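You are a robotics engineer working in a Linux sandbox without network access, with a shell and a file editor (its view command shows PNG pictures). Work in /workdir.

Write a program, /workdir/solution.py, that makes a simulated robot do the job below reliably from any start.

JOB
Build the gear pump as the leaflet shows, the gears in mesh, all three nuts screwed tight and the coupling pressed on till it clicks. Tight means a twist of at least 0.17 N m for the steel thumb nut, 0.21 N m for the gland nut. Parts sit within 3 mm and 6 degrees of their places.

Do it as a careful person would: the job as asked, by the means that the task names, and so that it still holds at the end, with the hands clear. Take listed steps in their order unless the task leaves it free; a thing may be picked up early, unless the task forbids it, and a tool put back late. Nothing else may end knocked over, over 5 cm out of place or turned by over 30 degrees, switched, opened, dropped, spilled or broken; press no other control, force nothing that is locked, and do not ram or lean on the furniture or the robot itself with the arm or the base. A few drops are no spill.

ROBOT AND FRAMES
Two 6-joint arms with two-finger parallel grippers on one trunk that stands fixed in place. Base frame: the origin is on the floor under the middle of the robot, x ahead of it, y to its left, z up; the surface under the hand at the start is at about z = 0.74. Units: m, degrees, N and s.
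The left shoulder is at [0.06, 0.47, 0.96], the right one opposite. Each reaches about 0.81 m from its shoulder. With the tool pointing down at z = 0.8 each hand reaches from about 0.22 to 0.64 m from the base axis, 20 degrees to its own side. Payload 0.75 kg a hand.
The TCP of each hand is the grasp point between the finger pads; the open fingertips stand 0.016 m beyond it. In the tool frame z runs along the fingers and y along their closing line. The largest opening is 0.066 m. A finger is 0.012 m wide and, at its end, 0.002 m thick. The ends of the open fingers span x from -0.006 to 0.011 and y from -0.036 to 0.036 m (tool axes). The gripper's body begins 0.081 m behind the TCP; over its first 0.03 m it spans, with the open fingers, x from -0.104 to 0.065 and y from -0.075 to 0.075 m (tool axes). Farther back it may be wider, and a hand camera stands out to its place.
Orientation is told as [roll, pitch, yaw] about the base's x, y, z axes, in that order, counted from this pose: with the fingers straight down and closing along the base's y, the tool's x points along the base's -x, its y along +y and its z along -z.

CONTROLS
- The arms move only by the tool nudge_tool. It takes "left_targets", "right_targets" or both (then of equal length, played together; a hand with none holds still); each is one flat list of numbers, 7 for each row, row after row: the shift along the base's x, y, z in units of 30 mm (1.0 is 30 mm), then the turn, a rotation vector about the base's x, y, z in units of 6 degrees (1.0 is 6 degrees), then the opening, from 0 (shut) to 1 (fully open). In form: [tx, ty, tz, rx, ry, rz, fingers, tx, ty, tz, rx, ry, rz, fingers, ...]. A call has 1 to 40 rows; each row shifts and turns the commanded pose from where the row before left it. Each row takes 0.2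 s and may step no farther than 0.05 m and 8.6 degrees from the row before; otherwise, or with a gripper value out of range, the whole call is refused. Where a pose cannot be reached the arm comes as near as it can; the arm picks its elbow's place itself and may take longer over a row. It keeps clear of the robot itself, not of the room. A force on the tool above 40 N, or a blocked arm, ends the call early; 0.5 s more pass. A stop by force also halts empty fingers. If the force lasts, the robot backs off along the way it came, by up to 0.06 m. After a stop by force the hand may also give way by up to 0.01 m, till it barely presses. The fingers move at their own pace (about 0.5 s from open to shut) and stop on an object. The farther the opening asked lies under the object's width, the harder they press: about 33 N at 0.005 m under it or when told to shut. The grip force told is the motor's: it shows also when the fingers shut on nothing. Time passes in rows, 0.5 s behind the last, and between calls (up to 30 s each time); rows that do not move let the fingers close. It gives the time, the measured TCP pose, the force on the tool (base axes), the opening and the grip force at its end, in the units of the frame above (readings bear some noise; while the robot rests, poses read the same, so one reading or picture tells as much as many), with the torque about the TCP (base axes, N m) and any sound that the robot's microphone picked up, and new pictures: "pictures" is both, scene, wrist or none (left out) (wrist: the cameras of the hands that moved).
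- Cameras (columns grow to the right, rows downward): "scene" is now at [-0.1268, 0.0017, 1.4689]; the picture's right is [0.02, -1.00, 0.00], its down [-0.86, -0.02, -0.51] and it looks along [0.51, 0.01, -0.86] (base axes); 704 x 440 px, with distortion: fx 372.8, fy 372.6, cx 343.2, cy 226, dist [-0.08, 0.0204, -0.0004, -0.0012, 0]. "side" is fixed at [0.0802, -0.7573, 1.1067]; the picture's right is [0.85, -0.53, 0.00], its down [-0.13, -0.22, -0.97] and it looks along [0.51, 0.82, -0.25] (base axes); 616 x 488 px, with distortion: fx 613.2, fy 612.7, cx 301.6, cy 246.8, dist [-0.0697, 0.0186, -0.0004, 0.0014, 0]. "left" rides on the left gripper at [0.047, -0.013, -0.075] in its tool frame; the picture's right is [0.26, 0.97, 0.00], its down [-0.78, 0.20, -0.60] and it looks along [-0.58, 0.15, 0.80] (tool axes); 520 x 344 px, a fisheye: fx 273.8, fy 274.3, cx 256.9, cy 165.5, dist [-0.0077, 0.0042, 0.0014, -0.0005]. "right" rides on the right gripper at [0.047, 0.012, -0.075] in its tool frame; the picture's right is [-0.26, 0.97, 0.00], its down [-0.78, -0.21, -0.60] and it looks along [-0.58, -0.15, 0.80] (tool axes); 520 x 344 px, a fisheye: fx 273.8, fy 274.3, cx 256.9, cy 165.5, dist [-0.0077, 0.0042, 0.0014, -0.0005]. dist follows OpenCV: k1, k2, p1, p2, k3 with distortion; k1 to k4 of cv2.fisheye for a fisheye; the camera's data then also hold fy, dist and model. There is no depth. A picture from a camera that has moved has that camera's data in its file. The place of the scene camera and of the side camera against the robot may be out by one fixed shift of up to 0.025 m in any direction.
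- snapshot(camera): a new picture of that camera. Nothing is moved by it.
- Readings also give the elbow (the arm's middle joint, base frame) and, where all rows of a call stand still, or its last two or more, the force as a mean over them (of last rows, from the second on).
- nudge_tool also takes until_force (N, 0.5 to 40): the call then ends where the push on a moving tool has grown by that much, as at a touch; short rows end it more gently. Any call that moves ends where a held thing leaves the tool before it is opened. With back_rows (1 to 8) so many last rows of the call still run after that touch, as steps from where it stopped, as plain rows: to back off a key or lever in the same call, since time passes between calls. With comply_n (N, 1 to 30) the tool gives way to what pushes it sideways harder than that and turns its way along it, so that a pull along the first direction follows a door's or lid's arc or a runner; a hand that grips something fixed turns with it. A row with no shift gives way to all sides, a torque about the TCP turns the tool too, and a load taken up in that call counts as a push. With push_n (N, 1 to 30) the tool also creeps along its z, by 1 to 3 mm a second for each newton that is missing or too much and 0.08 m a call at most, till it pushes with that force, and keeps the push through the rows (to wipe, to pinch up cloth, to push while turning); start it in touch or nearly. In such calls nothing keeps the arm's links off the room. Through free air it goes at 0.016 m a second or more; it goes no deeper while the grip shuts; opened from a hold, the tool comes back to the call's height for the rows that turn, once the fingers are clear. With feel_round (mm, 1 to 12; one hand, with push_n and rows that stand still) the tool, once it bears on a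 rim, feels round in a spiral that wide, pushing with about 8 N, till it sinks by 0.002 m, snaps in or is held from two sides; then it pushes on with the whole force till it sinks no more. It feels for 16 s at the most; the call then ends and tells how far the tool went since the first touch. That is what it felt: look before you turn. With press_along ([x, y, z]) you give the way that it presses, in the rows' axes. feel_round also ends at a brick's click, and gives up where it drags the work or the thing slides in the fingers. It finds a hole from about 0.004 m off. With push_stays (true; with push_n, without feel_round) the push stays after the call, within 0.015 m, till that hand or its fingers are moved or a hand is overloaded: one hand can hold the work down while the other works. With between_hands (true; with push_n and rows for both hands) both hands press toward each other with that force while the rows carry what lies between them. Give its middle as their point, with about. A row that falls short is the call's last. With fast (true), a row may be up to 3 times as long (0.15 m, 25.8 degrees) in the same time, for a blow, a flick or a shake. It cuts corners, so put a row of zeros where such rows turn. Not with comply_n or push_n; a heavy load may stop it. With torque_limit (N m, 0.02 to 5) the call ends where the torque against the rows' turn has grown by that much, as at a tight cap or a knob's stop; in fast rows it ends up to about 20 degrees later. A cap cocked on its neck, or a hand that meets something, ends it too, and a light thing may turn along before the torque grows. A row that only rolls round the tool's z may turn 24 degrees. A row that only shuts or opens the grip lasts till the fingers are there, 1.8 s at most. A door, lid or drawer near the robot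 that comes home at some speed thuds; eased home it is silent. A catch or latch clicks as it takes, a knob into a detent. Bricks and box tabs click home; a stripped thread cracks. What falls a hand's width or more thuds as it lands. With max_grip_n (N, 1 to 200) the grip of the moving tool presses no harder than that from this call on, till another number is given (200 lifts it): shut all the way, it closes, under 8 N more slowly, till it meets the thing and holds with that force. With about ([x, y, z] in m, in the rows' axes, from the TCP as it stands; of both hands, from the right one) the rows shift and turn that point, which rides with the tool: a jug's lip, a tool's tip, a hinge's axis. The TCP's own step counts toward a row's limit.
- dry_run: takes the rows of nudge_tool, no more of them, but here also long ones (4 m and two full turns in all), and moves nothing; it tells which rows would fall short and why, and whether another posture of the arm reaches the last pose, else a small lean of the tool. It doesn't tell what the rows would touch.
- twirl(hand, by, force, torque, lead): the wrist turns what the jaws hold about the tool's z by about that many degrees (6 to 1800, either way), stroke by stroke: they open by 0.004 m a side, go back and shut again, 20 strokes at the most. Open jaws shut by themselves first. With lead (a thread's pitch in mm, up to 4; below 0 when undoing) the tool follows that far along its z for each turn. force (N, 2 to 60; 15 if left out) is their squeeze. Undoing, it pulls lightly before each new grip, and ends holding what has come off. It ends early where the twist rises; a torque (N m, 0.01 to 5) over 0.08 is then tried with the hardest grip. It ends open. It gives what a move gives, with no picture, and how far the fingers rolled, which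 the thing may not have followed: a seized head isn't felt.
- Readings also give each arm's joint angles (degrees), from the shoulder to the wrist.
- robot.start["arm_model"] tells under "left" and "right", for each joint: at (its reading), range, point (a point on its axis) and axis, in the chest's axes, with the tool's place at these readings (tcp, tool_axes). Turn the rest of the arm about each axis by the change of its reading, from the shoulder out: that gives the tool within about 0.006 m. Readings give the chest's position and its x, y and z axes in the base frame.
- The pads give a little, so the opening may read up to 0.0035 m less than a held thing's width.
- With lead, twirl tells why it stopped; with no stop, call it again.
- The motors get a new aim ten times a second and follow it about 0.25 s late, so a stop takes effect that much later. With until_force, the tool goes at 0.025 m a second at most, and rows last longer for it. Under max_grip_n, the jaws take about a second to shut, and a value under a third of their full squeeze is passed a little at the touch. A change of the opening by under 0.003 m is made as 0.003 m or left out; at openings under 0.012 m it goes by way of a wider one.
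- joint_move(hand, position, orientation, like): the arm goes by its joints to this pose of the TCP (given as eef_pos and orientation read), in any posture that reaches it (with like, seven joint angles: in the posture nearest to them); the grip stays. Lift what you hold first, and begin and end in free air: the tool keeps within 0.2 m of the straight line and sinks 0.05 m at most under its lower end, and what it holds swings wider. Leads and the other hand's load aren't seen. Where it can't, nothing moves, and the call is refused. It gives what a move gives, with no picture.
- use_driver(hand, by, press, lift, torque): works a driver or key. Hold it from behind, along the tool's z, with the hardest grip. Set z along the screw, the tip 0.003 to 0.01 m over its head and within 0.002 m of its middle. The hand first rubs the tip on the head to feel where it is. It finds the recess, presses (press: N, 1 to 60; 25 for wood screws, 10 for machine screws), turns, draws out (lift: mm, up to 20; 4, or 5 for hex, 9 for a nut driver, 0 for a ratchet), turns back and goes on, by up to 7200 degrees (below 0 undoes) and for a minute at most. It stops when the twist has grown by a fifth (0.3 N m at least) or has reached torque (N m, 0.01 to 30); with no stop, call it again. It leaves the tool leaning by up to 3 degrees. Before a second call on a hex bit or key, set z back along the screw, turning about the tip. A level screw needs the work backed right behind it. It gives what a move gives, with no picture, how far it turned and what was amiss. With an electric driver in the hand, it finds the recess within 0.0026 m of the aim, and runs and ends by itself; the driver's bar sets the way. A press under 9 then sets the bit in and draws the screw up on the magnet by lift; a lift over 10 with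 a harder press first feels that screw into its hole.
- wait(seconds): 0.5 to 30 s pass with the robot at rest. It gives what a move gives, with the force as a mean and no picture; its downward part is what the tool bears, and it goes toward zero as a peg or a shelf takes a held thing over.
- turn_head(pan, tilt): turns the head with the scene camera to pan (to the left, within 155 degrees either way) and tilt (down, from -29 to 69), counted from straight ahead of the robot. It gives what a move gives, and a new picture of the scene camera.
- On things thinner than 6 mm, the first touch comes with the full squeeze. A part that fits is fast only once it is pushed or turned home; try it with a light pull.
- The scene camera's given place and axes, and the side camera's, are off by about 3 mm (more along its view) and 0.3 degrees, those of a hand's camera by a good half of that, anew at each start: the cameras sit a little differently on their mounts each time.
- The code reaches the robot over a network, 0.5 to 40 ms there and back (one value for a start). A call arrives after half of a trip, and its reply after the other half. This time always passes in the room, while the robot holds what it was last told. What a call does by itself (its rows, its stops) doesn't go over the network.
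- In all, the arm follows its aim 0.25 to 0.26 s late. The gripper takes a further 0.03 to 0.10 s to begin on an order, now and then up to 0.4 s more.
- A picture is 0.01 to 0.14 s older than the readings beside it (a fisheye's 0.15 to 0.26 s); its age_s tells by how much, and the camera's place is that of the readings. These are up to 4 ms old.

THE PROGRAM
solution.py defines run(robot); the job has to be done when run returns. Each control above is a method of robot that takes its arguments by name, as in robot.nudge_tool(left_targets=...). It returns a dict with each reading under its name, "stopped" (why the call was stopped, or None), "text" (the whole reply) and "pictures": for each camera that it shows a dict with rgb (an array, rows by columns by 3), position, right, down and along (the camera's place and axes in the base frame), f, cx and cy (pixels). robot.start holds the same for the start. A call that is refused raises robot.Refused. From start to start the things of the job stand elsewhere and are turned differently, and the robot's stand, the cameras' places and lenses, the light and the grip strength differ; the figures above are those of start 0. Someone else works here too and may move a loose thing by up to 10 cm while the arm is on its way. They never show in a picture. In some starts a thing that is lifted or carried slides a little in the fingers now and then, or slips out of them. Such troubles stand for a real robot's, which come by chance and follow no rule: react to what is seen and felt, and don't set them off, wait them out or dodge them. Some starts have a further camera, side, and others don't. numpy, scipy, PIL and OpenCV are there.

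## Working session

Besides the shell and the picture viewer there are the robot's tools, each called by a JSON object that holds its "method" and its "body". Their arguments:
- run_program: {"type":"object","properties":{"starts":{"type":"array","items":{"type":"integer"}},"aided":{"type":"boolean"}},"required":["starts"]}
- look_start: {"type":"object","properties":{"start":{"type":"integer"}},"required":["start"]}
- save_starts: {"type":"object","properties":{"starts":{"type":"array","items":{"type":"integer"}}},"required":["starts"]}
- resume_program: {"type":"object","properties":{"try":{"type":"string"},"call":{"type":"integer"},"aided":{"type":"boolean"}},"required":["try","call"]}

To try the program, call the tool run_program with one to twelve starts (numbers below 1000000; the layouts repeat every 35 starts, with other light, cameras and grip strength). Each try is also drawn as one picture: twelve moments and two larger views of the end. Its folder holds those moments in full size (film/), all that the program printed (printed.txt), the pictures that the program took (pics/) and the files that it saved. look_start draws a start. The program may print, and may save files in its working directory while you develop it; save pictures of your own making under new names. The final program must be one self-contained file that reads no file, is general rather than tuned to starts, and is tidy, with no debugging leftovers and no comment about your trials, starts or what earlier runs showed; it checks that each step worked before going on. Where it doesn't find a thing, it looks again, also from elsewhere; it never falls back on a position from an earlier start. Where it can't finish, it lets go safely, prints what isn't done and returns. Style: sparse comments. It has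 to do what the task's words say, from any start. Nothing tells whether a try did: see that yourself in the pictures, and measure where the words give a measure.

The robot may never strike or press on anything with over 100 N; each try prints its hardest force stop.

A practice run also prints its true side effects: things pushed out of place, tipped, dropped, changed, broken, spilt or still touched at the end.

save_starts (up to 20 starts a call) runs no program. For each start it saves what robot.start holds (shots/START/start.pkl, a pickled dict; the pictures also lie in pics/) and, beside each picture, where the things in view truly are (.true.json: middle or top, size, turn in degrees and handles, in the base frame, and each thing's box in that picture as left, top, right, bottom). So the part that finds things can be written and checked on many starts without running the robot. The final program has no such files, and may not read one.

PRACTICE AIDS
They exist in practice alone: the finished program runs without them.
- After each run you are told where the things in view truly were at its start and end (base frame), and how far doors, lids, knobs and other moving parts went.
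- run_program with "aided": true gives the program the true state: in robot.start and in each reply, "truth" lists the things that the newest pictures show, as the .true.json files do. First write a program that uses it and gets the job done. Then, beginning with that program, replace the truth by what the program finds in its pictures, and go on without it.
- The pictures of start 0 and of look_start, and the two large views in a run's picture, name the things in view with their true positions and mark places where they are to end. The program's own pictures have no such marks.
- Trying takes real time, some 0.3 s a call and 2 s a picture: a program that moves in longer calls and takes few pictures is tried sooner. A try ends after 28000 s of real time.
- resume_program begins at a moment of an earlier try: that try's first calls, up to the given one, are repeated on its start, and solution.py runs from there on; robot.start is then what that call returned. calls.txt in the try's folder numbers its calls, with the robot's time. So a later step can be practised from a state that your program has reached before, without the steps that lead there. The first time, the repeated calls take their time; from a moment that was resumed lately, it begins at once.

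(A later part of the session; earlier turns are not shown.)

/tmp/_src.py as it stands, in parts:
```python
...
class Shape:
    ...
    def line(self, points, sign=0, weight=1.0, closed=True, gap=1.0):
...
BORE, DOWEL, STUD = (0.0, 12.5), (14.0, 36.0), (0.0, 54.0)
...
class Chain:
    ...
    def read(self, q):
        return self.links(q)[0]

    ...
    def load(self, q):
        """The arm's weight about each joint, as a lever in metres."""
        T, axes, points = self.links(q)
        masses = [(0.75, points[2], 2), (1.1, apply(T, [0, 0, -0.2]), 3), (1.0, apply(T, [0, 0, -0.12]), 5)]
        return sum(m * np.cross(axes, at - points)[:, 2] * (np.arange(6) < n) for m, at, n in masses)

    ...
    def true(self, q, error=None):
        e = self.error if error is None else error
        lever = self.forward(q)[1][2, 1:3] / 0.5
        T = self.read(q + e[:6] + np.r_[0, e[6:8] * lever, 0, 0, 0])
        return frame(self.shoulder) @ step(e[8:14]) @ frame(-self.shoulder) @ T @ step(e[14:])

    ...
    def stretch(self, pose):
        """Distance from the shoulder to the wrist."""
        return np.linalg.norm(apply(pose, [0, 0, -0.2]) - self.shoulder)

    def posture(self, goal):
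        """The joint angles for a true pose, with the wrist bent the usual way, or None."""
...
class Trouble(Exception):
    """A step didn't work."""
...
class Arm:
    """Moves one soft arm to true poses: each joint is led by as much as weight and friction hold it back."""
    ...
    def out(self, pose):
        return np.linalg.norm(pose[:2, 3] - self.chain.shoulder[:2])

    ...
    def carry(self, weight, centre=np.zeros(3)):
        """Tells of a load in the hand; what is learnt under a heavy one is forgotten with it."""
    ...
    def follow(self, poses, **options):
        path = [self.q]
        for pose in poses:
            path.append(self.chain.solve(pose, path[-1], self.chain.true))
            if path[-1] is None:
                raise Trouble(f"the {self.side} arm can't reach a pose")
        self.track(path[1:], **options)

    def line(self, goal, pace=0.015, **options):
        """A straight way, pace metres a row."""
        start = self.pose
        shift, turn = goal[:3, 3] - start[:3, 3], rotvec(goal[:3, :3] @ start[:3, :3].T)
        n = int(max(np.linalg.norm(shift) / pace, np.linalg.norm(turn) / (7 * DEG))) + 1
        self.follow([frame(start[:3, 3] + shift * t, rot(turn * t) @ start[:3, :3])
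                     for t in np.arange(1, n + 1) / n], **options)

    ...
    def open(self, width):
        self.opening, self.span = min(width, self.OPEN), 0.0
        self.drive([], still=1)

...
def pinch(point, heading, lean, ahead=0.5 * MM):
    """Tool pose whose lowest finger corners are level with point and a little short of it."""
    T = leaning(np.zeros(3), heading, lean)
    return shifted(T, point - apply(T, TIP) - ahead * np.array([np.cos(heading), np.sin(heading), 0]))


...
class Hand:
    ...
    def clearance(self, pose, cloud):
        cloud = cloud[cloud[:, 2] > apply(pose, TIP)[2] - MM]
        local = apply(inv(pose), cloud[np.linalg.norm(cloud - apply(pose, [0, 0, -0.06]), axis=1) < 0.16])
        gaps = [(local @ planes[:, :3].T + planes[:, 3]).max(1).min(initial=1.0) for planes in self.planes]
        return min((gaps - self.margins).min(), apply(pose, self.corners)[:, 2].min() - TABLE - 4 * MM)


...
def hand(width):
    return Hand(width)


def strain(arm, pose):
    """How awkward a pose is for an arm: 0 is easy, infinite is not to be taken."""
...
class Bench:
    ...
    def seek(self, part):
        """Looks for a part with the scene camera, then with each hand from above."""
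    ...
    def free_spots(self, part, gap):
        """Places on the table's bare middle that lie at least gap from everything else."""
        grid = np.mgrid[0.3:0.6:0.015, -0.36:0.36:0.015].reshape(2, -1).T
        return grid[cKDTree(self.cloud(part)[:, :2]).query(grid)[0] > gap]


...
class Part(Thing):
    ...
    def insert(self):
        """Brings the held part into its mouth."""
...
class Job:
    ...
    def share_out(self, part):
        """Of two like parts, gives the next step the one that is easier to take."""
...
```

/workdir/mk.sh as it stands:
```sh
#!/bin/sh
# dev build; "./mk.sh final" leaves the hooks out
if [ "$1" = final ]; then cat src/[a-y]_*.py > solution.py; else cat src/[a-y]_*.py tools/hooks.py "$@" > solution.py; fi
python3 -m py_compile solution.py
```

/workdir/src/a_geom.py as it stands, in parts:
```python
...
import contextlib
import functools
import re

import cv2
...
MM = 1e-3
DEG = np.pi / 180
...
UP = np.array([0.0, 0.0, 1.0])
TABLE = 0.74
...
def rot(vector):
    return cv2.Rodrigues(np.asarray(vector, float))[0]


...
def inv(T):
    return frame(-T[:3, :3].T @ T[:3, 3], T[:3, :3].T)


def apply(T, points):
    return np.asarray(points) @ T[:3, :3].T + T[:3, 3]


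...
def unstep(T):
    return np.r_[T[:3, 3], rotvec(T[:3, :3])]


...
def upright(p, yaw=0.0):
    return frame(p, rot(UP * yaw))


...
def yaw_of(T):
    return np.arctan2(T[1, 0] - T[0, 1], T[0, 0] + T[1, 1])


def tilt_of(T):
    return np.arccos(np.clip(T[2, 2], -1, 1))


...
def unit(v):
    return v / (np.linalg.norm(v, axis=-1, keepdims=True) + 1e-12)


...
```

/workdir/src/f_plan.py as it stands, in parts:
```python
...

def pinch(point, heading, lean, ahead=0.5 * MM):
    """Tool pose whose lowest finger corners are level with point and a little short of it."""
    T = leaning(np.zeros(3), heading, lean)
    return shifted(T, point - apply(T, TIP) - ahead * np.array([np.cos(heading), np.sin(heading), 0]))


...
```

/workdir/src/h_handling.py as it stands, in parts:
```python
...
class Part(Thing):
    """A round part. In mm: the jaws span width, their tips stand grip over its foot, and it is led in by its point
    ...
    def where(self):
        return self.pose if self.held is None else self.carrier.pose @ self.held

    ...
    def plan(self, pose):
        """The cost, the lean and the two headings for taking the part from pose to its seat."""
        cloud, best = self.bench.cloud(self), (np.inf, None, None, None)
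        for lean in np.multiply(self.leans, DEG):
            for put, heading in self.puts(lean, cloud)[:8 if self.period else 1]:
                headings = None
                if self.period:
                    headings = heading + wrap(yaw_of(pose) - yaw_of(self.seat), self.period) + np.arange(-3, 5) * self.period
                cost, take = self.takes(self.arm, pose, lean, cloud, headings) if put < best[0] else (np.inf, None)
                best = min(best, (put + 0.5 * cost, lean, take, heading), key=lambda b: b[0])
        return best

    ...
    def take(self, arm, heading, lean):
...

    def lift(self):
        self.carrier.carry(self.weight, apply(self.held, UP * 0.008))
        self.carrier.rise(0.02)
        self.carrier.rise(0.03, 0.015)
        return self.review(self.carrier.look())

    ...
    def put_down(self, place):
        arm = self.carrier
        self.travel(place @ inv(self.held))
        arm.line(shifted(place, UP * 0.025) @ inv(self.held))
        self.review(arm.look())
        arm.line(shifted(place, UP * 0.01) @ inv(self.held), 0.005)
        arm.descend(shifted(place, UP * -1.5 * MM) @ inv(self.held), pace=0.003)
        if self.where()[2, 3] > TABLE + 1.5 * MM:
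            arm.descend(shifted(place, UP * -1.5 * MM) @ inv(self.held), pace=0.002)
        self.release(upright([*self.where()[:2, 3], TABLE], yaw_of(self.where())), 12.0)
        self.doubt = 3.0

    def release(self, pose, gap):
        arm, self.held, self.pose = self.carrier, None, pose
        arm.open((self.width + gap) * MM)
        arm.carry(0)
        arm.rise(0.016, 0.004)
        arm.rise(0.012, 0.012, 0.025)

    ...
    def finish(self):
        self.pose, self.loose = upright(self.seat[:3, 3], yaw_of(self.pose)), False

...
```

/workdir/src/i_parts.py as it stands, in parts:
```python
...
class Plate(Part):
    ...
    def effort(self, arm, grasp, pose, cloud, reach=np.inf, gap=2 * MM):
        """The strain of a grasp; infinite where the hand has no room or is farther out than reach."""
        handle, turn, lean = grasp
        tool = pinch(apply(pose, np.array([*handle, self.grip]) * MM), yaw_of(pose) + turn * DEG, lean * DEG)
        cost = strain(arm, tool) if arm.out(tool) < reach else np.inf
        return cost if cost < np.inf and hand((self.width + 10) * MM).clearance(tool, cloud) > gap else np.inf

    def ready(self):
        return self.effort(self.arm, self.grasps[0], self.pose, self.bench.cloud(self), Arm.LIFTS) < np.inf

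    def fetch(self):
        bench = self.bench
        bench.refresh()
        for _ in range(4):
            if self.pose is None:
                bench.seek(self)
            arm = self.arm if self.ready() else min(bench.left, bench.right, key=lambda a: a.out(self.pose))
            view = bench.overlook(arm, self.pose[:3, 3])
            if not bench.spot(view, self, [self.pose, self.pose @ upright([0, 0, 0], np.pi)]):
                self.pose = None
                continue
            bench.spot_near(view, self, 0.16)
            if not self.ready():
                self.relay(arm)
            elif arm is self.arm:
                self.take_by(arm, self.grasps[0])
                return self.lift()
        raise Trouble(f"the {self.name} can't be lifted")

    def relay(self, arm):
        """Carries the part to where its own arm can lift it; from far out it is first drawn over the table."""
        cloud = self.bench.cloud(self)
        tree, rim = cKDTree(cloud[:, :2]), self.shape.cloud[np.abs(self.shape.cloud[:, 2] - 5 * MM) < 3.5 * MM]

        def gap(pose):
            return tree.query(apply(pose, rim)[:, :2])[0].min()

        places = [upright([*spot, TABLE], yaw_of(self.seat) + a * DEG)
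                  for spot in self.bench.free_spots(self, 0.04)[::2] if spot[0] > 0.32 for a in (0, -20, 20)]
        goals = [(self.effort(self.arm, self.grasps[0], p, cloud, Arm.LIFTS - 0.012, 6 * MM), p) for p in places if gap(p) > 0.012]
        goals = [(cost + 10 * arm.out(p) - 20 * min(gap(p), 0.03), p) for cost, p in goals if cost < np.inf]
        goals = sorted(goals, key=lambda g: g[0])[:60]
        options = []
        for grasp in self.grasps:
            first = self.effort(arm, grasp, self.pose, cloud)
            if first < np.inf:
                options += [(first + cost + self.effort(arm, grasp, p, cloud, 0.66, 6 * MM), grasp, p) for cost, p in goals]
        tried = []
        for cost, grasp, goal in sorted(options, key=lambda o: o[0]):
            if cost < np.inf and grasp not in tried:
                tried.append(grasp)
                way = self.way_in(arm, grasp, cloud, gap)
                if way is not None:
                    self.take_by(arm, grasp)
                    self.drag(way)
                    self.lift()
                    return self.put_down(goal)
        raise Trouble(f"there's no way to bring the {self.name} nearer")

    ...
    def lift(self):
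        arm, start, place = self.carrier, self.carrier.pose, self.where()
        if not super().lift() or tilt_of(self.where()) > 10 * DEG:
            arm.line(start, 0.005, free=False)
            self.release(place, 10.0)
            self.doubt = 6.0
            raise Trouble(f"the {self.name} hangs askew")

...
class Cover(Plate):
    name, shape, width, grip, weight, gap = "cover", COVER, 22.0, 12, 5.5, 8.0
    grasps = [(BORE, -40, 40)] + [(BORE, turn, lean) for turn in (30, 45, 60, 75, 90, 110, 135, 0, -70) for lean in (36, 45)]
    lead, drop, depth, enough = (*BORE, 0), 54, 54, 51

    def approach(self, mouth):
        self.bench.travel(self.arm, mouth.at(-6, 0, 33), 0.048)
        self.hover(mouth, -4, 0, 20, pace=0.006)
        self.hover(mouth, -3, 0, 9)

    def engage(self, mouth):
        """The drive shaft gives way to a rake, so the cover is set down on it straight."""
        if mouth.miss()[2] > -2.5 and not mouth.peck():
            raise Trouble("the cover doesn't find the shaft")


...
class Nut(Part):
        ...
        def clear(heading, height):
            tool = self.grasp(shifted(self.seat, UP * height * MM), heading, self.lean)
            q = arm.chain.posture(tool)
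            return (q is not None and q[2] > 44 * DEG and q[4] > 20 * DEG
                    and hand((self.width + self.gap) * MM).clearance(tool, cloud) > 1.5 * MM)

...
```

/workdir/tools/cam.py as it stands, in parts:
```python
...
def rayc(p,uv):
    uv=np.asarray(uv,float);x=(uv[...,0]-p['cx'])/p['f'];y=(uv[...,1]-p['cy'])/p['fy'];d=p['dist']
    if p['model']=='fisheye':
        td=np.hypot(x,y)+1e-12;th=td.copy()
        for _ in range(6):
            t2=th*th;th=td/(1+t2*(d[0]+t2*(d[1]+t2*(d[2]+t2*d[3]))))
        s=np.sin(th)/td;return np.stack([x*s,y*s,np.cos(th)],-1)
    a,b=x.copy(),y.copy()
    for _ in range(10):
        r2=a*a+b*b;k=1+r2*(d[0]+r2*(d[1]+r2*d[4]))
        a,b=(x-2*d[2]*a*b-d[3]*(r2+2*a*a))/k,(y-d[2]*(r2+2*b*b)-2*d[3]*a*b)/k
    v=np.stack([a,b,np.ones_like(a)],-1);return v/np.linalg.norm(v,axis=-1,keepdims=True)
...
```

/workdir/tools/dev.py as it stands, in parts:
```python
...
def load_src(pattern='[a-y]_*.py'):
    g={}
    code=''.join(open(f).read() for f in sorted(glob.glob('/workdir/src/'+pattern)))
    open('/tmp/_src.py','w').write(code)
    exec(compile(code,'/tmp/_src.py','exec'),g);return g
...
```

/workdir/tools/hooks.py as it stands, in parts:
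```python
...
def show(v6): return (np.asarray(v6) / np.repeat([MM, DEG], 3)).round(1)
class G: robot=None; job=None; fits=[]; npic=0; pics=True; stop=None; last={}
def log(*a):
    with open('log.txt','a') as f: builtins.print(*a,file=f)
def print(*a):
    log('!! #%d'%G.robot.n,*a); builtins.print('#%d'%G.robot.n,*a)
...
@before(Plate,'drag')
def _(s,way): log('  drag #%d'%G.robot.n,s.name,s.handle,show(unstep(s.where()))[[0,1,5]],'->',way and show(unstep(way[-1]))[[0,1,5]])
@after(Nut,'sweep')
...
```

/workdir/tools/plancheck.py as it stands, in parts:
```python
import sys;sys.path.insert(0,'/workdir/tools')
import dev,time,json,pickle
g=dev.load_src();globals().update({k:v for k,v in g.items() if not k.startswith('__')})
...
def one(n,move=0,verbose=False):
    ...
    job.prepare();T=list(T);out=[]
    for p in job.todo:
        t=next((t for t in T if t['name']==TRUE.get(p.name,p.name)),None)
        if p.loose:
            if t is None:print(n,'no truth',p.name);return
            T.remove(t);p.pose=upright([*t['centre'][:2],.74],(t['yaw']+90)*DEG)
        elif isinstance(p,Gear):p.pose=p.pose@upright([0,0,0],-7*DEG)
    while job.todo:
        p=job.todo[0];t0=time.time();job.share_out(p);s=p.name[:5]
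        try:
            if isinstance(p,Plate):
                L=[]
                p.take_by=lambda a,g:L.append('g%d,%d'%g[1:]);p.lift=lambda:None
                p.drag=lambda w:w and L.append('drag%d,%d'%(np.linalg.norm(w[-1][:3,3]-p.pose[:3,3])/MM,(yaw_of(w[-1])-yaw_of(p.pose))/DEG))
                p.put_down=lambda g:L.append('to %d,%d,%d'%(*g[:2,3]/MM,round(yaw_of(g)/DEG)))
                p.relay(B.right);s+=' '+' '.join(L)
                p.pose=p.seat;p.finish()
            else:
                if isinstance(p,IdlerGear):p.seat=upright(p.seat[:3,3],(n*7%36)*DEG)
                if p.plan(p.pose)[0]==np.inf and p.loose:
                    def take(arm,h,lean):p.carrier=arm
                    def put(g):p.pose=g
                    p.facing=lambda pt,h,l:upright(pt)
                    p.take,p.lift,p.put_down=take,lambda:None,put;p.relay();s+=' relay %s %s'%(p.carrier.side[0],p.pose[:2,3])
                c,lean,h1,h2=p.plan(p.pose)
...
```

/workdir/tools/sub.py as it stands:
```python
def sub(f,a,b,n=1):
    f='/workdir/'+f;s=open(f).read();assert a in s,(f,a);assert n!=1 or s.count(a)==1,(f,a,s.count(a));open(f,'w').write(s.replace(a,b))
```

```bash
cd /workdir && cat > /tmp/own.py <<'E'
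import sys;sys.path.insert(0,'/workdir/tools')
from dev import *
import dev
g=dev.load_src();globals().update({k:v for k,v in g.items() if not k.startswith('__')})
P=upright([0.5,0,TABLE])
a=np.linspace(0,2*np.pi,80)
blind=np.array([[7.5*np.cos(t),-12.5+7.5*np.sin(t),z] for t in a for z in np.arange(10,19.1,1)])*MM
for turn in (-50,-45,-40,-35,0,25,30,35,40,45,60,90,110,135,150):
    print(turn,[[round(hand(w*MM).clearance(pinch(apply(P,np.array([0,12.5,12])*MM),turn*DEG,lean*DEG),apply(P,blind))/MM,1) for w in(22,30,34,38)] for lean in(36,40,45)])
E
python3 /tmp/own.py
```

```text
-50 [[np.float64(3.9), np.float64(3.9), np.float64(3.9), np.float64(3.9)], [np.float64(4.1), np.float64(4.1), np.float64(4.1), np.float64(4.1)], [np.float64(4.5), np.float64(4.5), np.float64(4.5), np.float64(4.5)]]
-45 [[np.float64(3.1), np.float64(2.6), np.float64(2.6), np.float64(2.6)], [np.float64(3.3), np.float64(3.0), np.float64(3.0), np.float64(3.0)], [np.float64(3.5), np.float64(3.3), np.float64(3.3), np.float64(3.3)]]
-40 [[np.float64(2.4), np.float64(1.3), np.float64(1.3), np.float64(1.3)], [np.float64(2.7), np.float64(1.6), np.float64(1.6), np.float64(1.6)], [np.float64(3.1), np.float64(2.2), np.float64(2.2), np.float64(2.2)]]
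-35 [[np.float64(2.1), np.float64(0.3), np.float64(-0.1), np.float64(-0.3)], [np.float64(2.3), np.float64(0.5), np.float64(0.2), np.float64(0.1)], [np.float64(2.6), np.float64(1.1), np.float64(0.7), np.float64(0.6)]]
0 [[np.float64(1.6), np.float64(-2.1), np.float64(-1.8), np.float64(-1.1)], [np.float64(1.7), np.float64(-2.0), np.float64(-2.2), np.float64(-1.6)], [np.float64(1.8), np.float64(-1.9), np.float64(-2.4), np.float64(-2.3)]]
25 [[np.float64(-0.8), np.float64(-2.3), np.float64(-2.2), np.float64(-2.2)], [np.float64(-1.1), np.float64(-2.3), np.float64(-2.2), np.float64(-2.2)], [np.float64(-1.7), np.float64(-2.3), np.float64(-2.1), np.float64(-2.2)]]
30 [[np.float64(-0.7), np.float64(-1.7), np.float64(-2.1), np.float64(-2.1)], [np.float64(-1.2), np.float64(-2.2), np.float64(-2.4), np.float64(-2.3)], [np.float64(-1.7), np.float64(-2.3), np.float64(-2.3), np.float64(-2.4)]]
35 [[np.float64(-0.3), np.float64(-0.9), np.float64(-0.9), np.float64(-0.9)], [np.float64(-0.8), np.float64(-1.5), np.float64(-1.6), np.float64(-1.5)], [np.float64(-1.5), np.float64(-2.2), np.float64(-2.4), np.float64(-2.3)]]
40 [[np.float64(0.3), np.float64(0.2), np.float64(0.2), np.float64(0.3)], [np.float64(-0.3), np.float64(-0.5), np.float64(-0.5), np.float64(-0.4)], [np.float64(-1.1), np.float64(-1.4), np.float64(-1.4), np.float64(-1.2)]]
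45 [[np.float64(1.3), np.float64(1.3), np.float64(1.3), np.float64(1.4)], [np.float64(0.5), np.float64(0.5), np.float64(0.5), np.float64(0.6)], [np.float64(-0.5), np.float64(-0.5), np.float64(-0.5), np.float64(-0.2)]]
60 [[np.float64(4.0), np.float64(4.0), np.float64(4.2), np.float64(4.6)], [np.float64(3.0), np.float64(3.0), np.float64(3.2), np.float64(3.7)], [np.float64(1.6), np.float64(1.8), np.float64(2.2), np.float64(2.7)]]
90 [[np.float64(7.5), np.float64(9.5), np.float64(11.0), np.float64(12.9)], [np.float64(6.7), np.float64(9.1), np.float64(11.0), np.float64(12.9)], [np.float64(5.8), np.float64(9.1), np.float64(11.0), np.float64(12.8)]]
110 [[np.float64(5.2), np.float64(5.5), np.float64(6.0), np.float64(6.7)], [np.float64(4.1), np.float64(4.6), np.float64(5.2), np.float64(6.0)], [np.float64(2.7), np.float64(3.4), np.float64(4.1), np.float64(5.2)]]
135 [[np.float64(1.3), np.float64(1.3), np.float64(1.3), np.float64(1.4)], [np.float64(0.5), np.float64(0.5), np.float64(0.5), np.float64(0.7)], [np.float64(-0.5), np.float64(-0.5), np.float64(-0.5), np.float64(-0.3)]]
150 [[np.float64(-0.7), np.float64(-1.8), np.float64(-2.1), np.float64(-2.1)], [np.float64(-1.1), np.float64(-2.2), np.float64(-2.3), np.float64(-2.3)], [np.float64(-1.7), np.float64(-2.5), np.float64(-2.3), np.float64(-2.2)]]
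```

```bash
cd /workdir && python3 - <<'E'
import sys,re; sys.path.insert(0,'tools')
from sub import sub
P='src/i_parts.py'
sub(P,'[(BORE, -40, 40)] + [(BORE, turn, lean) for turn in (30, 45, 60, 75, 90, 110, 135, 0, -70) for lean in (36, 45)]','[(BORE, -48, 40)] + [(BORE, turn, lean) for turn in (52, 65, 90, 115, -45, -80) for lean in (35, 42)]')
E
./mk.sh && (time python3 tools/plancheck.py $(seq 0 17) > /tmp/p1.txt & python3 tools/plancheck.py $(seq 18 34) > /tmp/p2.txt; wait); cat /tmp/p1.txt /tmp/p2.txt | cut -d'|' -f1,2,5,8,9,10,11,12,13
```

```text
0 bush 1.5 | bush 0.8 | gear  g90,32 to 404,30,0 | cover g52,35 drag108,0 to 329,120,20 | thumb 0.5 | thumb 0.4 | seal 0.2 | gland relay r [0.34 0.  ] 0.3 | coupl 0.3
1 bush 1.5 | bush 0.8 | gear  g90,32 to 404,30,0 | cover g65,35 drag99,0 to 360,0,20 | thumb 0.5 | thumb 0.6 | seal 0.2 | gland relay r [0.34 0.  ] 0.3 | coupl 0.3
2 bush 1.4 | bush 0.8 | gear  g90,32 to 375,89,-20 | cover g65,35 drag110,0 to 344,0,20 | thumb 0.5 | thumb 0.4 | seal 0.3 | gland relay r [0.34 0.  ] 0.3 | coupl 0.3
3 bush 1.5 | bush 0.9 | gear  g90,32 to 420,60,-20 | cover FAIL there's no way to bring the cover nearer | thumb 0.5 | thumb 0.4 | seal 0.3 | gland relay r [0.34 0.  ] 0.3 | coupl 0.3
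4 bush 1.5 | bush 1.0 | gear  g90,32 to 404,75,-20 | cover g-45,42 drag66,0 to 329,-15,20 | thumb 0.5 | thumb 0.4 | seal 0.3 | gland 0.4 | coupl 0.3
5 bush 1.4 | bush 0.9 | gear  g90,32 to 420,75,-20 | cover g52,35 drag113,0 to 329,120,20 | thumb 0.5 | thumb 0.4 | seal 0.2 | gland relay r [0.34 0.  ] 0.3 | coupl 0.3
6 bush 1.6 | bush 0.8 | gear  g90,32 drag11,0 to 420,60,-20 | cover g52,35 drag92,0 to 329,120,20 | thumb 0.5 | thumb 0.4 | seal 0.3 | gland relay r [0.34 0.  ] 0.3 | coupl 0.3
7 bush 1.5 | bush 0.8 | gear  g90,32 to 420,75,-20 | cover FAIL there's no way to bring the cover nearer | thumb 0.5 | thumb 0.4 | seal 0.3 | gland relay r [0.34 0.  ] 0.3 | coupl 0.3
8 bush 1.5 | bush 0.8 | gear  g90,32 to 404,30,0 | cover g-45,42 drag79,0 to 329,-15,20 | thumb 0.5 | thumb 0.4 | seal 0.3 | gland 0.3 | coupl 0.3
9 bush 1.5 | bush 0.8 | gear  g90,32 to 375,15,0 | cover g65,42 drag160,14 to 329,0,20 | thumb 0.5 | thumb 0.3 | seal 0.2 | gland relay r [0.34 0.  ] 0.3 | coupl 0.3
10 bush 1.5 | bush 0.8 | gear  g90,32 to 375,15,0 | cover FAIL there's no way to bring the cover nearer | thumb 0.5 | thumb 0.4 | seal 0.2 | gland 0.4 | coupl 0.3
11 bush 1.5 | bush 0.9 | gear  g90,32 to 420,75,-20 | cover g52,42 drag156,14 to 420,44,20 | thumb 0.5 | thumb 0.4 | seal 0.3 | gland 0.3 | coupl 0.3
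12 bush 1.4 | bush 0.9 | gear  g90,32 to 420,60,-20 | cover g65,35 drag122,0 to 329,-15,20 | thumb 0.5 | thumb 0.4 | seal 0.3 | gland 0.5 | coupl 0.3
13 bush 1.5 | bush 0.8 | gear  g90,32 to 420,75,-20 | cover g52,35 drag110,0 to 329,120,20 | thumb 0.5 | thumb 0.4 | seal 0.3 | gland relay r [0.34 0.  ] 0.3 | coupl 0.3
14 bush 1.5 | bush 0.8 | gear  g90,32 to 375,15,0 | cover g90,42 drag115,0 to 329,0,20 | thumb 0.5 | thumb 0.4 | seal 0.3 | gland relay r [0.34 0.  ] 0.3 | coupl 0.3
15 bush 1.5 | bush relay l [0.34 0.  ] 0.8 | gear  g90,32 drag17,0 to 435,75,-20 | cover g90,35 drag127,15 to 329,0,20 | thumb 0.5 | thumb 0.4 | seal 0.3 | gland relay r [0.34 0.  ] 0.3 | coupl 0.3
16 bush 1.6 | bush 0.9 | gear  g90,32 to 390,30,0 | cover g90,35 drag108,0 to 329,0,20 | thumb 0.5 | thumb 0.4 | seal 0.3 | gland relay r [0.34 0.  ] 0.3 | coupl 0.3
17 bush 1.5 | bush 0.8 | gear  g90,32 to 375,15,0 | cover g65,35 drag111,0 to 344,0,20 | thumb 0.5 | thumb relay r [0.34 0.  ] 0.4 | seal 0.3 | gland relay r [0.34 0.  ] 0.3 | coupl 0.3
18 bush 1.5 | bush 0.8 | gear  g90,32 drag21,0 to 420,75,-20 | cover g65,42 drag168,29 to 360,0,20 | thumb 0.5 | thumb 0.5 | seal 0.3 | gland relay r [0.34 0.  ] 0.3 | coupl 0.3
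19 bush 1.5 | bush 0.8 | gear  g90,32 to 420,75,-20 | cover g65,35 drag100,0 to 344,15,20 | thumb 0.5 | thumb 0.4 | seal 0.3 | gland relay r [0.34 0.  ] 0.3 | coupl 0.3
20 bush 1.5 | bush 0.8 | gear  g90,32 drag11,0 to 420,60,-20 | cover FAIL there's no way to bring the cover nearer | thumb 0.5 | thumb 0.4 | seal 0.3 | gland 0.6 | coupl 0.3
21 bush 1.5 | bush 2.6 | gear  g90,32 to 404,30,0 | cover g90,35 drag111,0 to 329,15,20 | thumb 0.5 | thumb 0.4 | seal 0.3 | gland relay r [0.34 0.  ] 0.3 | coupl 0.3
22 bush 1.5 | bush 2.6 | gear  g90,32 drag29,0 to 420,75,-20 | cover g52,42 drag129,0 to 420,44,20 | thumb 0.5 | thumb 0.4 | seal 0.3 | gland 0.3 | coupl 0.3
23 bush 1.5 | bush 0.9 | gear  g90,32 drag21,0 to 420,60,-20 | cover g52,35 drag95,0 to 329,120,20 | thumb 0.5 | thumb 0.4 | seal 0.3 | gland 0.9 | coupl 0.3
24 bush 1.5 | bush 0.9 | gear  g90,32 to 404,30,0 | cover g90,35 drag99,0 to 329,30,20 | thumb 0.5 | thumb 0.4 | seal 0.3 | gland relay r [0.34 0.  ] 0.3 | coupl 0.3
25 bush 1.5 | bush 0.8 | gear  g90,32 to 404,30,0 | cover g90,35 drag55,0 to 329,44,20 | thumb 0.5 | thumb 0.4 | seal 0.3 | gland relay r [0.34 0.  ] 0.3 | coupl 0.3
26 bush 1.5 | bush 0.8 | gear  g90,32 to 375,104,-20 | cover g90,42 drag90,0 to 329,-15,20 | thumb 0.5 | thumb 0.4 | seal 0.2 | gland relay r [0.34 0.  ] 0.3 | coupl 0.3
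27 bush 1.5 | bush 2.7 | gear  g90,32 to 420,75,-20 | cover g90,42 drag142,0 to 329,0,20 | thumb 0.5 | thumb 0.4 | seal 0.3 | gland relay r [0.34 0.  ] 0.3 | coupl 0.3
28 bush 1.5 | bush 0.8 | gear  g90,32 drag14,0 to 420,75,-20 | cover g65,35 drag90,0 to 360,0,20 | thumb 0.5 | thumb 0.4 | seal 0.3 | gland relay r [0.34 0.  ] 0.3 | coupl 0.3
29 bush 1.5 | bush 0.8 | gear  g90,32 to 404,30,0 | cover g-45,42 drag67,0 to 329,-15,20 | thumb 0.5 | thumb 0.4 | seal 0.3 | gland relay r [0.34 0.  ] 0.3 | coupl 0.3
30 bush 1.5 | bush 0.8 | gear  g90,32 to 420,60,-20 | cover g90,42 drag124,14 to 329,44,20 | thumb 0.5 | thumb 0.4 | seal 0.3 | gland 0.4 | coupl 0.3
31 bush 1.5 | bush 1.1 | gear  g90,32 to 420,75,-20 | cover g52,42 drag151,0 to 420,44,20 | thumb 0.5 | thumb 0.4 | seal 0.3 | gland 0.5 | coupl 0.3
32 bush 1.5 | bush 1.9 | gear  g90,32 to 420,60,-20 | cover g90,35 drag137,0 to 329,15,20 | thumb 0.5 | thumb 0.4 | seal 0.3 | gland 0.3 | coupl 0.3
33 bush 1.5 | bush 0.8 | gear  g90,32 to 375,15,0 | cover FAIL there's no way to bring the cover nearer | thumb 0.5 | thumb 0.4 | seal 0.3 | gland relay r [0.34 0.  ] 0.3 | coupl 0.3
34 bush 1.4 | bush 1.0 | gear  g90,32 to 420,75,-20 | cover g65,42 drag161,29 to 329,0,20 | thumb 0.5 | thumb 0.3 | seal 0.3 | gland relay r [0.34 0.  ] 0.3 | coupl 0.3
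real	4m21.415s
user	4m17.357s
sys	0m0.407s
```

```bash
cd /workdir && cat > /tmp/cv.py <<'E'
import sys;sys.path.insert(0,'/workdir/tools')
from dev import *
import dev
g=dev.load_src();globals().update({k:v for k,v in g.items() if not k.startswith('__')})
class R: Refused=KeyError
for n in (3,7,10,20,33,11,22,31,18,9):
    r=R();r.start=pickle.load(open(f'/workdir/shots/{n}/start.pkl','rb'));T=json.load(open(f'/workdir/shots/{n}/pics/000_scene.true.json'))['things']
    A=Arm(r,'right');t=[t for t in T if t['name']=='pump cover'][0]
    P=upright([*t['centre'][:2],.74],(t['yaw']+90)*DEG)
    def e(turn,lean):
        T=pinch(apply(P,np.array([0,12.5,12])*MM),yaw_of(P)+turn*DEG,lean*DEG);return '%d/%d:%.1f(%d)'%(turn,lean,strain(A,T),A.chain.stretch(T)/MM)
    print(n,t['centre'][:2],t['yaw']+90,[e(a,l) for a in(45,52,65,-42) for l in(42,48,54)])
E
python3 /tmp/cv.py
```

```text
3 [0.664, -0.125] -4.0 ['45/42:1.0(568)', '45/48:inf(553)', '45/54:inf(541)', '52/42:0.8(573)', '52/48:1.4(559)', '52/54:2.4(547)', '65/42:inf(588)', '65/48:1.1(576)', '65/54:0.9(567)', '-42/42:inf(684)', '-42/48:inf(685)', '-42/54:inf(687)']
7 [0.657, -0.132] 8.0 ['45/42:0.5(566)', '45/48:0.9(553)', '45/54:1.6(542)', '52/42:0.9(575)', '52/48:0.6(563)', '52/54:0.7(553)', '65/42:inf(597)', '65/48:inf(588)', '65/54:inf(581)', '-42/42:inf(644)', '-42/48:inf(641)', '-42/54:inf(640)']
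10 [0.674, -0.137] -7.0 ['45/42:1.1(570)', '45/48:inf(555)', '45/54:inf(543)', '52/42:0.9(575)', '52/48:1.6(560)', '52/54:2.8(548)', '65/42:inf(589)', '65/48:1.1(577)', '65/54:0.9(567)', '-42/42:inf(692)', '-42/48:inf(693)', '-42/54:inf(695)']
20 [0.682, -0.185] 13.0 ['45/42:0.9(575)', '45/48:0.6(564)', '45/54:0.7(555)', '52/42:inf(587)', '52/48:1.2(577)', '52/54:1.0(570)', '65/42:inf(613)', '65/48:inf(607)', '65/54:inf(602)', '-42/42:inf(618)', '-42/48:inf(612)', '-42/54:inf(608)']
33 [0.668, -0.103] -21.0 ['45/42:inf(584)', '45/48:2.4(569)', '45/54:inf(556)', '52/42:1.6(582)', '52/48:inf(567)', '52/54:inf(554)', '65/42:inf(586)', '65/48:1.9(572)', '65/54:inf(559)', '-42/42:inf(745)', '-42/48:inf(750)', '-42/54:inf(756)']
11 [0.686, -0.14] -12.0 ['45/42:1.4(579)', '45/48:inf(563)', '45/54:inf(551)', '52/42:1.4(581)', '52/48:2.0(567)', '52/54:inf(554)', '65/42:inf(593)', '65/48:inf(580)', '65/54:1.3(569)', '-42/42:inf(712)', '-42/48:inf(714)', '-42/54:inf(717)']
22 [0.687, -0.199] 3.0 ['45/42:0.5(564)', '45/48:0.9(551)', '45/54:1.4(540)', '52/42:0.8(573)', '52/48:0.6(562)', '52/54:0.7(552)', '65/42:inf(596)', '65/48:inf(587)', '65/54:inf(581)', '-42/42:inf(638)', '-42/48:inf(635)', '-42/54:inf(633)']
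31 [0.688, -0.189] 0.0 ['45/42:0.6(566)', '45/48:1.2(552)', '45/54:2.0(541)', '52/42:0.8(574)', '52/48:0.6(562)', '52/54:0.9(551)', '65/42:inf(595)', '65/48:inf(585)', '65/54:inf(578)', '-42/42:inf(653)', '-42/48:inf(651)', '-42/54:inf(650)']
18 [0.655, -0.089] -28.0 ['45/42:inf(586)', '45/48:1.5(572)', '45/54:2.5(560)', '52/42:1.4(582)', '52/48:2.3(567)', '52/54:inf(554)', '65/42:1.4(580)', '65/48:inf(565)', '65/54:inf(552)', '-42/42:inf(761)', '-42/48:inf(769)', '-42/54:inf(777)']
9 [0.659, -0.118] -27.0 ['45/42:1.0(572)', '45/48:2.1(558)', '45/54:inf(545)', '52/42:1.2(569)', '52/48:inf(554)', '52/54:inf(541)', '65/42:1.1(569)', '65/48:inf(554)', '65/54:inf(541)', '-42/42:inf(743)', '-42/48:inf(750)', '-42/54:inf(757)']
```

```bash
cd /workdir && python3 - <<'E'
import sys,re; sys.path.insert(0,'tools')
from sub import sub
P='src/i_parts.py'
s=open(P).read()
a=s.index('    def relay(self, arm):'); b=s.index('    def lift(self):',a)
s=s[:a]+'''    def gap_to(self, tree, pose):
        return tree.query(apply(pose, self.shape.cloud[self.shape.cloud[:, 2] < 9 * MM])[:, :2])[0].min()

    def relay(self, arm):
        """Carries the part to where its own arm can lift it."""
        cloud = self.bench.cloud(self)
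        starts = [(self.effort(arm, grasp, self.pose, cloud, Arm.LIFTS), grasp) for grasp in self.grasps]
        if min(cost for cost, _ in starts) == np.inf:
            return self.drag(arm)
        tree, goals = cKDTree(cloud[:, :2]), []
        for spot, turn in itertools.product(self.bench.free_spots(self, 0.04)[::2], (0, -20, 20)):
            place = upright([*spot, TABLE], yaw_of(self.seat) + turn * DEG)
            gap = self.gap_to(tree, place)
            if gap > 0.012 and spot[0] > 0.32:
                cost = self.effort(self.arm, self.grasps[0], place, cloud, Arm.LIFTS - 0.012, 6 * MM)
                goals.append((cost + 10 * arm.out(place) - 20 * min(gap, 0.03), place))
        cost, grasp, place = cheapest((a + b + self.effort(arm, grasp, place, cloud, 0.66, 6 * MM), grasp, place)
                                      for a, grasp in starts if a < np.inf for b, place in sorted(goals, key=price)[:60])
        if cost == np.inf:
            raise Trouble(f"there's no room for the {self.name}")
        self.take_by(arm, grasp)
        self.lift()
        self.put_down(place)

    def drag(self, arm):
        """Draws the part over the table, till it can be lifted or as far as the way is clear."""
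        cloud, start, best = self.bench.cloud(self), self.pose[:3, 3], (np.inf, None, None)
        tree, inward = cKDTree(cloud[:, :2]), unit((arm.chain.shoulder - start) * [1, 1, 0])
        least = min(6 * MM, self.gap_to(tree, self.pose) - MM)
        grasps = sorted(((self.effort(arm, grasp, self.pose, cloud), grasp) for grasp in self.grasps), key=price)
        for turn, aside, (cost, grasp) in itertools.product((0, 3, -3, 6, -6), (0, 20, -20, 40, -40), grasps):
            way, there = [], False
            for length in np.arange(0.006, 0.2, 0.006) if cost < np.inf else ():
                pose = upright(start + rot(UP * aside * DEG) @ inward * length, yaw_of(self.pose) + turn * length)
                if there or self.gap_to(tree, pose) < least or self.effort(arm, grasp, pose, cloud) == np.inf:
                    break
                way.append(pose)
                there = any(self.effort(arm, other, pose, cloud, Arm.LIFTS - 0.012, 5 * MM) < 2.5 for other in self.grasps)
            if way:
                best = cheapest([best, (0 if there else arm.out(way[-1]), grasp, way)])
            if there:
                break
        cost, grasp, way = best
        if cost == np.inf:
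            raise Trouble(f"there's no way to draw the {self.name} nearer")
        self.take_by(arm, grasp)
        arm.carry(0.6 * self.weight, apply(self.held, UP * 0.008))
        for k in range(0, len(way), 6):
            arm.follow([pose @ inv(self.held) for pose in way[k:k + 6]], free=False)
        self.leave()

    def take_by(self, arm, grasp):
        self.handle, turn, lean = grasp
        self.take(arm, yaw_of(self.pose) + turn * DEG, lean * DEG)

'''+s[b:]
open(P,'w').write(s)
sub(P,'''        arm, start, place = self.carrier, self.carrier.pose, self.where()
        if not super().lift() or tilt_of(self.where()) > 10 * DEG:
            arm.line(start, 0.005, free=False)
            self.release(place, 10.0)
            self.doubt = 6.0
''','''        start, held = self.carrier.pose, self.held
        if not super().lift() or tilt_of(self.where()) > 10 * DEG:
            self.carrier.line(start, 0.005, free=False)
            self.held = held
            self.leave()
''')
sub(P,'''        for _ in range(4):
            if self.pose is None:
                bench.seek(self)''','''        for _ in range(6):
            if self.pose is None:
                bench.seek(self)''')
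H='src/h_handling.py'
sub(H,'''        self.release(upright([*self.where()[:2, 3], TABLE], yaw_of(self.where())), 12.0)
        self.doubt = 3.0
''','''        self.leave()

    def leave(self):
        self.release(upright([*self.where()[:2, 3], TABLE], yaw_of(self.where())), 12.0)
        self.doubt = 3.0
''')
sub(H,'best = min(best, (put + 0.5 * cost, lean, take, heading), key=lambda b: b[0])','best = min(best, (put + 0.5 * cost, lean, take, heading), key=price)')
sub('src/a_geom.py','import functools\n','import functools\nimport itertools\n')
sub('src/f_plan.py','''def pinch(''','''def price(option):
    return option[0]


def cheapest(options):
    return min(options, key=price, default=(np.inf, None, None))


def pinch(''')
sub('tools/hooks.py','''def _(s,way): log('  drag #%d'%G.robot.n,s.name,s.handle,show(unstep(s.where()))[[0,1,5]],'->',way and show(unstep(way[-1]))[[0,1,5]])''','''def _(s,arm): log('  drag #%d'%G.robot.n,s.name,show(unstep(s.where()))[[0,1,5]])''')
s=open('tools/plancheck.py').read()
a=s.index("                L=[]"); b=s.index("                p.pose=p.seat;p.finish()")
s=s[:a]+'''                L=[];A=B.right;last=[]
                def tb(a,g):L.append('g%d,%d'%g[1:]);p.held=np.eye(4)
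                def fo(ps,**k):last[:]=ps[-1:]
                def lv():L.append('drag%d,%d'%(np.linalg.norm(last[0][:3,3]-p.pose[:3,3])/MM,(yaw_of(last[0])-yaw_of(p.pose))/DEG));p.pose=last[0];p.held=None
                def pd(g):L.append('to %d,%d,%d'%(*g[:2,3]/MM,round(yaw_of(g)/DEG)));p.pose=g;p.held=None
                p.take_by,p.lift,p.leave,p.put_down,A.follow,A.carry=tb,lambda:None,lv,pd,fo,lambda *a:None
                for _ in range(4):
                    if not p.ready():p.relay(A)
                s+=' '+' '.join(L)+('' if p.ready() else ' FAIL')
'''+s[b:]
s=s.replace("        try:\n            if isinstance(p,Plate):","        try:\n            if os.environ.get('PL') and not isinstance(p,Plate):p.pose=p.seat;Part.finish(p)\n            elif isinstance(p,Plate):").replace('import dev,','import os,dev,').replace("job.share_out(p)","os.environ.get('PL') or job.share_out(p)")
open('tools/plancheck.py','w').write(s)
E
./mk.sh && (export PL=1; time python3 tools/plancheck.py $(seq 0 17) > /tmp/p1.txt & python3 tools/plancheck.py $(seq 18 34) > /tmp/p2.txt; wait); cat /tmp/p1.txt /tmp/p2.txt | cut -d'|' -f1,5,8
```

```text
0 bush | gear  g90,32 to 404,30,0 | cover g52,42 drag119,0 g-45,35 to 329,0,20 
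1 bush | gear  g90,32 to 404,30,0 | cover g52,35 drag107,0 g-45,35 to 329,0,20 
2 bush | gear  g90,32 to 375,89,-20 | cover g52,35 drag113,0 g-45,35 to 329,0,20 
3 bush | gear  g90,32 to 420,60,-20 | cover g52,42 drag167,0 g90,35 to 329,44,20 
4 bush | gear  g90,32 to 404,75,-20 | cover g52,35 drag77,0 g-45,35 to 329,-15,20 
5 bush | gear  g90,32 to 420,75,-20 | cover g52,42 drag125,0 g90,35 to 360,0,20 
6 bush | gear  g90,45 to 435,60,0 | cover g52,42 drag101,0 g90,35 to 329,60,20 
7 bush | gear  g90,32 to 420,75,-20 | cover g52,42 drag143,0 g-45,35 to 329,0,20 
8 bush | gear  g90,32 to 404,30,0 | cover g52,35 drag89,0 g-45,35 to 329,-15,20 
9 bush | gear  g90,32 to 375,15,0 | cover g65,42 drag155,26 g115,35 to 329,0,20 
10 bush | gear  g90,32 to 375,15,0 | cover g52,42 drag173,0 g-45,35 to 329,-15,20 
11 bush | gear  g90,32 to 420,75,-20 | cover g52,42 drag167,28 g90,35 to 329,44,20 
12 bush | gear  g90,32 to 420,60,-20 | cover g65,35 drag143,0 g-45,35 to 329,-15,20 
13 bush | gear  g90,32 to 420,75,-20 | cover g52,42 drag119,0 g90,35 to 329,89,20 
14 bush | gear  g90,32 to 375,15,0 | cover g90,42 drag125,0 g115,35 to 329,0,20 
15 bush | gear  g90,32 drag23,0 g90,32 to 435,75,-20 | cover g90,35 drag149,0 g115,35 to 329,0,20 
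16 bush | gear  g90,32 to 390,30,0 | cover g90,42 drag119,0 g115,35 to 329,0,20 
17 bush | gear  g90,32 to 375,15,0 | cover g65,35 drag119,0 g-45,35 to 329,0,20 
18 bush | gear  g90,32 drag29,0 g90,32 to 420,75,-20 | cover g65,42 drag179,30 g-45,35 to 329,0,20 
19 bush | gear  g90,32 to 420,75,-20 | cover g52,35 drag107,0 g115,35 to 329,15,20 
20 bush | gear  g90,45 to 435,60,0 | cover FAIL there's no way to draw the cover nearer 
21 bush | gear  g90,32 to 404,30,0 | cover g90,35 drag125,0 g115,35 to 329,15,20 
22 bush | gear  g90,32 drag41,0 g90,32 to 420,75,-20 | cover g52,42 drag143,0 g-45,35 to 329,0,20 
23 bush | gear  g90,32 drag23,0 g90,32 to 420,60,-20 | cover g52,42 drag107,0 g90,35 to 329,0,20 
24 bush | gear  g90,32 to 404,30,0 | cover g90,35 drag107,0 g115,35 to 329,30,20 
25 bush | gear  g90,32 to 404,30,0 | cover g90,35 drag59,0 g90,35 to 329,44,20 
26 bush | gear  g90,32 to 375,104,-20 | cover g65,35 drag95,0 g-45,35 to 329,-15,20 
27 bush | gear  g90,32 to 420,75,-20 | cover g90,42 drag173,0 g115,35 to 329,0,20 
28 bush | gear  g90,32 drag23,0 g90,32 to 420,75,-20 | cover g52,35 drag101,0 g-45,35 to 329,-15,20 
29 bush | gear  g90,32 to 404,30,0 | cover g52,35 drag77,0 g-45,35 to 329,-15,20 
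30 bush | gear  g90,32 to 420,60,-20 | cover g52,35 drag149,0 g115,35 to 329,44,20 
31 bush | gear  g90,32 to 420,75,-20 | cover g52,42 drag161,0 g-45,35 to 329,-15,20 
32 bush | gear  g90,32 to 420,60,-20 | cover g52,42 drag137,0 g115,35 to 329,15,20 
33 bush | gear  g90,32 to 375,15,0 | cover g52,42 drag185,31 g-45,35 to 329,0,20 
34 bush | gear  g90,32 to 420,75,-20 | cover g65,42 drag185,-31 g65,35 to 360,15,20 
real	1m24.414s
user	1m23.213s
sys	0m0.405s
```

```bash
cd /workdir && python3 - <<'E'
import sys,re; sys.path.insert(0,'tools')
from sub import sub
P='src/i_parts.py'
sub(P,'[(BORE, -48, 40)] + [(BORE','[(BORE, -48, 40), (BORE, 55, 49)] + [(BORE')
E
./mk.sh; PL=1 python3 tools/plancheck.py 20 33 11 22 31 | cut -d'|' -f1,5,8; cat tools/mock2.py; pip list 2>/dev/null | grep -i -E "flake|lint|ruff"
```

```text
20 bush | gear  g90,45 to 435,60,0 | cover FAIL there's no way to draw the cover nearer 
33 bush | gear  g90,32 to 375,15,0 | cover g52,42 drag185,31 g-45,35 to 329,0,20 
11 bush | gear  g90,32 to 420,75,-20 | cover g52,42 drag167,28 g90,35 to 329,44,20 
22 bush | gear  g90,32 drag41,0 g90,32 to 420,75,-20 | cover g55,49 drag143,0 g-45,35 to 329,0,20 
31 bush | gear  g90,32 to 420,75,-20 | cover g55,49 drag155,0 g-45,35 to 329,-15,20 
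"""kinematic stand-in with all fits stubbed as good, only to catch crashes"""
import sys,os,pickle,json,numpy as np
src=open('/workdir/tools/mock.py').read()
src=src[:src.index("m=Mock()")].replace("g=runpy.run_path('/workdir/solution.py')","g={'__name__':'sol'};exec(compile(open('/workdir/solution.py').read(),'/workdir/solution.py','exec'),g)")
src=src.replace('s.w[h]=max(r[6]*.066,float(os.environ.get("W",.007)))','s.w[h]=max(r[6]*.066,getattr(g["G"].job.bench,h).span)')
exec(src)
for f in('log.txt','views.pkl','drive.pkl'):
    if os.path.exists(f):os.remove(f)
real=g['_fit']
def fake(view,guess,cov,things,*a,**k):
    if not view.fisheye:return real(view,guess,cov,things,*a,**k)
    return g['Fit'](guess,np.linalg.inv(g['spread'](.3,.3,.3,.1,.1,.1)),.8,100)
g['_fit']=fake
m=Mock()
def survey(s,sight,parts):
    T=list(st['truth'])
    for p in parts:
        t=next(t for t in T if t['name']==g['TRUE'].get(p.name,p.name));T.remove(t)
        if p.pose is None:p.pose=g['shifted'](g['upright']([*t['centre'][:2],.74],np.radians(t['yaw']+90)),s.jig.pose[:3,3]-[.575,.03,.74])
g['Bench'].survey=survey
_n=m.nudge_tool
def n(**k):
    r=_n(**k)
    if g['G'].job.bench.left.push>14:r['text']='heard: snap'
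    for h in('left','right'):r[h+'_moment']=[0,0,.4 if len(g['G'].job.todo or [])and isinstance(g['G'].job.todo[0],g['Nut']) and m.t%400>250 else .05]
    return r
m.nudge_tool=n
g['run'](m)
```

```bash
cd /workdir && cat > /tmp/cv2.py <<'E'
import sys;sys.path.insert(0,'/workdir/tools')
from dev import *
import dev
g=dev.load_src();globals().update({k:v for k,v in g.items() if not k.startswith('__')})
class R: Refused=KeyError
for n in (20,):
    r=R();r.start=pickle.load(open(f'/workdir/shots/{n}/start.pkl','rb'));T=json.load(open(f'/workdir/shots/{n}/pics/000_scene.true.json'))['things']
    A=Arm(r,'right');t=[t for t in T if t['name']=='pump cover'][0]
    P=upright([*t['centre'][:2],.74],(t['yaw']+90)*DEG)
    for turn,lean in((45,42),(48,40),(48,45),(52,42),(52,46),(55,49),(55,52),(-45,42),(-45,50),(-40,45)):
        T=pinch(apply(P,np.array([0,12.5,12])*MM),yaw_of(P)+turn*DEG,lean*DEG);q=A.chain.posture(T)
        print(turn,lean,q if q is None else (q/DEG).round(1),strain(A,T),hand(.032).clearance(T,np.zeros((0,3)))/MM)
E
python3 /tmp/cv2.py; sed -i "s/    r=_n(\*\*k)/    r=_n(**k)/" tools/mock2.py; cat >> /tmp/patch.txt <<'E'
E
python3 - <<'E'
import sys; sys.path.insert(0,'/workdir/tools')
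from sub import sub
sub('tools/mock2.py',"g['Bench'].survey=survey","g['Bench'].survey=survey\ng['Survey'].board=lambda s,k:np.array([[.70+.2*z,y,.74+z] for y in np.arange(-.02,.36,.006) for z in np.arange(0,.27,.01)])\ng['G'].pics=False")
E
mkdir -p /tmp/mk && cd /tmp/mk && (time timeout 560 python3 /workdir/tools/mock2.py 2>&1 | tail -20); grep -E "STEP|END|!!" log.txt
```

```text
#802 the pump is builtTraceback (most recent call last):
  File "/tmp/cv2.py", line 2, in <module>
    from dev import *
  File "/workdir/tools/dev.py", line 8, in <module>
    globals().update({k:v for k,v in load_src().items() if not k.startswith('__')})
                                     ~~~~~~~~^^
  File "/workdir/tools/dev.py", line 7, in load_src
    exec(compile(code,'/tmp/_src.py','exec'),g);return g
    ~~~~^^^^^^^^^^^^^^^^^^^^^^^^^^^^^^^^^^^^^^^
  File "/tmp/_src.py", line 7, in <module>
    import cv2
  File "/tmp/cv2.py", line 4, in <module>
    g=dev.load_src();globals().update({k:v for k,v in g.items() if not k.startswith('__')})
  File "/workdir/tools/dev.py", line 7, in load_src
    exec(compile(code,'/tmp/_src.py','exec'),g);return g
    ~~~~^^^^^^^^^^^^^^^^^^^^^^^^^^^^^^^^^^^^^^^
  File "/tmp/_src.py", line 106, in <module>
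    class View:
    ...<78 lines>...
            return np.where(g.sum(-1) * sign < 0, 0, np.linalg.norm(g, axis=-1)) * self.is_free(uv)
  File "/tmp/_src.py", line 163, in View
    def sample(self, image, uv, mode=cv2.INTER_LINEAR):
                                     ^^^^^^^^^^^^^^^^
AttributeError: module 'cv2' has no attribute 'INTER_LINEAR' (consider renaming '/tmp/cv2.py' if it has the same name as a library you intended to import)

real	0m41.782s
user	0m40.366s
sys	0m0.833s
grep: log.txt: No such file or directory
```

```bash
cd /workdir && mv /tmp/cv2.py /tmp/cover20.py; rm -rf /tmp/__pycache__; python3 /tmp/cover20.py; grep -n chdir tools/mock.py
```

```text
45 42 [ 18.2  65.1  47.3  41.   40.7 -65.2] 0.9306838032667516 33.86833075745954
48 40 [ 18.1  67.4  41.5  37.3  46.1 -63.4] 1.5786128312890277 37.07459551571779
48 45 [ 17.1  65.6  47.7  47.5  41.6 -73.6] 0.9572204655430039 29.001071401240534
52 42 [ 17.   69.   39.3  41.2  48.9 -69.5] inf 33.86833075745954
52 46 [ 16.2  67.6  44.1  48.9  45.8 -77.2] inf 27.365196249806047
55 49 [ 15.1  69.1  42.7  53.8  48.2 -83.3] inf 22.42417988280288
55 52 [ 14.5  68.8  45.1  59.4  47.3 -88.8] inf 17.44362784135345
-45 42 None inf 33.86833075745954
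-45 50 None inf 20.767716452606113
-40 45 None inf 29.001071401240534
3:os.makedirs('/tmp/mock',exist_ok=True);os.chdir('/tmp/mock')
```

```bash
cd /workdir && python3 - <<'E'
import sys,re; sys.path.insert(0,'tools')
from sub import sub
sub('src/i_parts.py','(BORE, 55, 49)','(BORE, 45, 42)')
E
./mk.sh; PL=1 python3 tools/plancheck.py 20 33 22  | cut -d'|' -f1,5,8; grep -E "STEP|END|!!" /tmp/mock/log.txt | tr '\n' ';'
```

```text
20 bush | gear  g90,45 to 435,60,0 | cover g45,42 drag143,0 g90,35 to 329,89,20 
33 bush | gear  g90,32 to 375,15,0 | cover g52,42 drag185,31 g-45,35 to 329,0,20 
22 bush | gear  g90,32 drag41,0 g90,32 to 420,75,-20 | cover g45,42 drag143,0 g-45,35 to 329,0,20 
STEP bush #43 t66;STEP bush #72 t105;STEP dowel pin #102 t145;STEP dowel pin #134 t184;STEP gear case #166 t225;STEP drive gear #238 t319;STEP idler gear #270 t357;STEP cover #302 t398;STEP thumb nut #397 t523;STEP thumb nut #501 t691;STEP seal #565 t790;STEP gland nut #600 t832;STEP coupling #764 t1095;!! #802 the pump is built;END #802 t1144;
```

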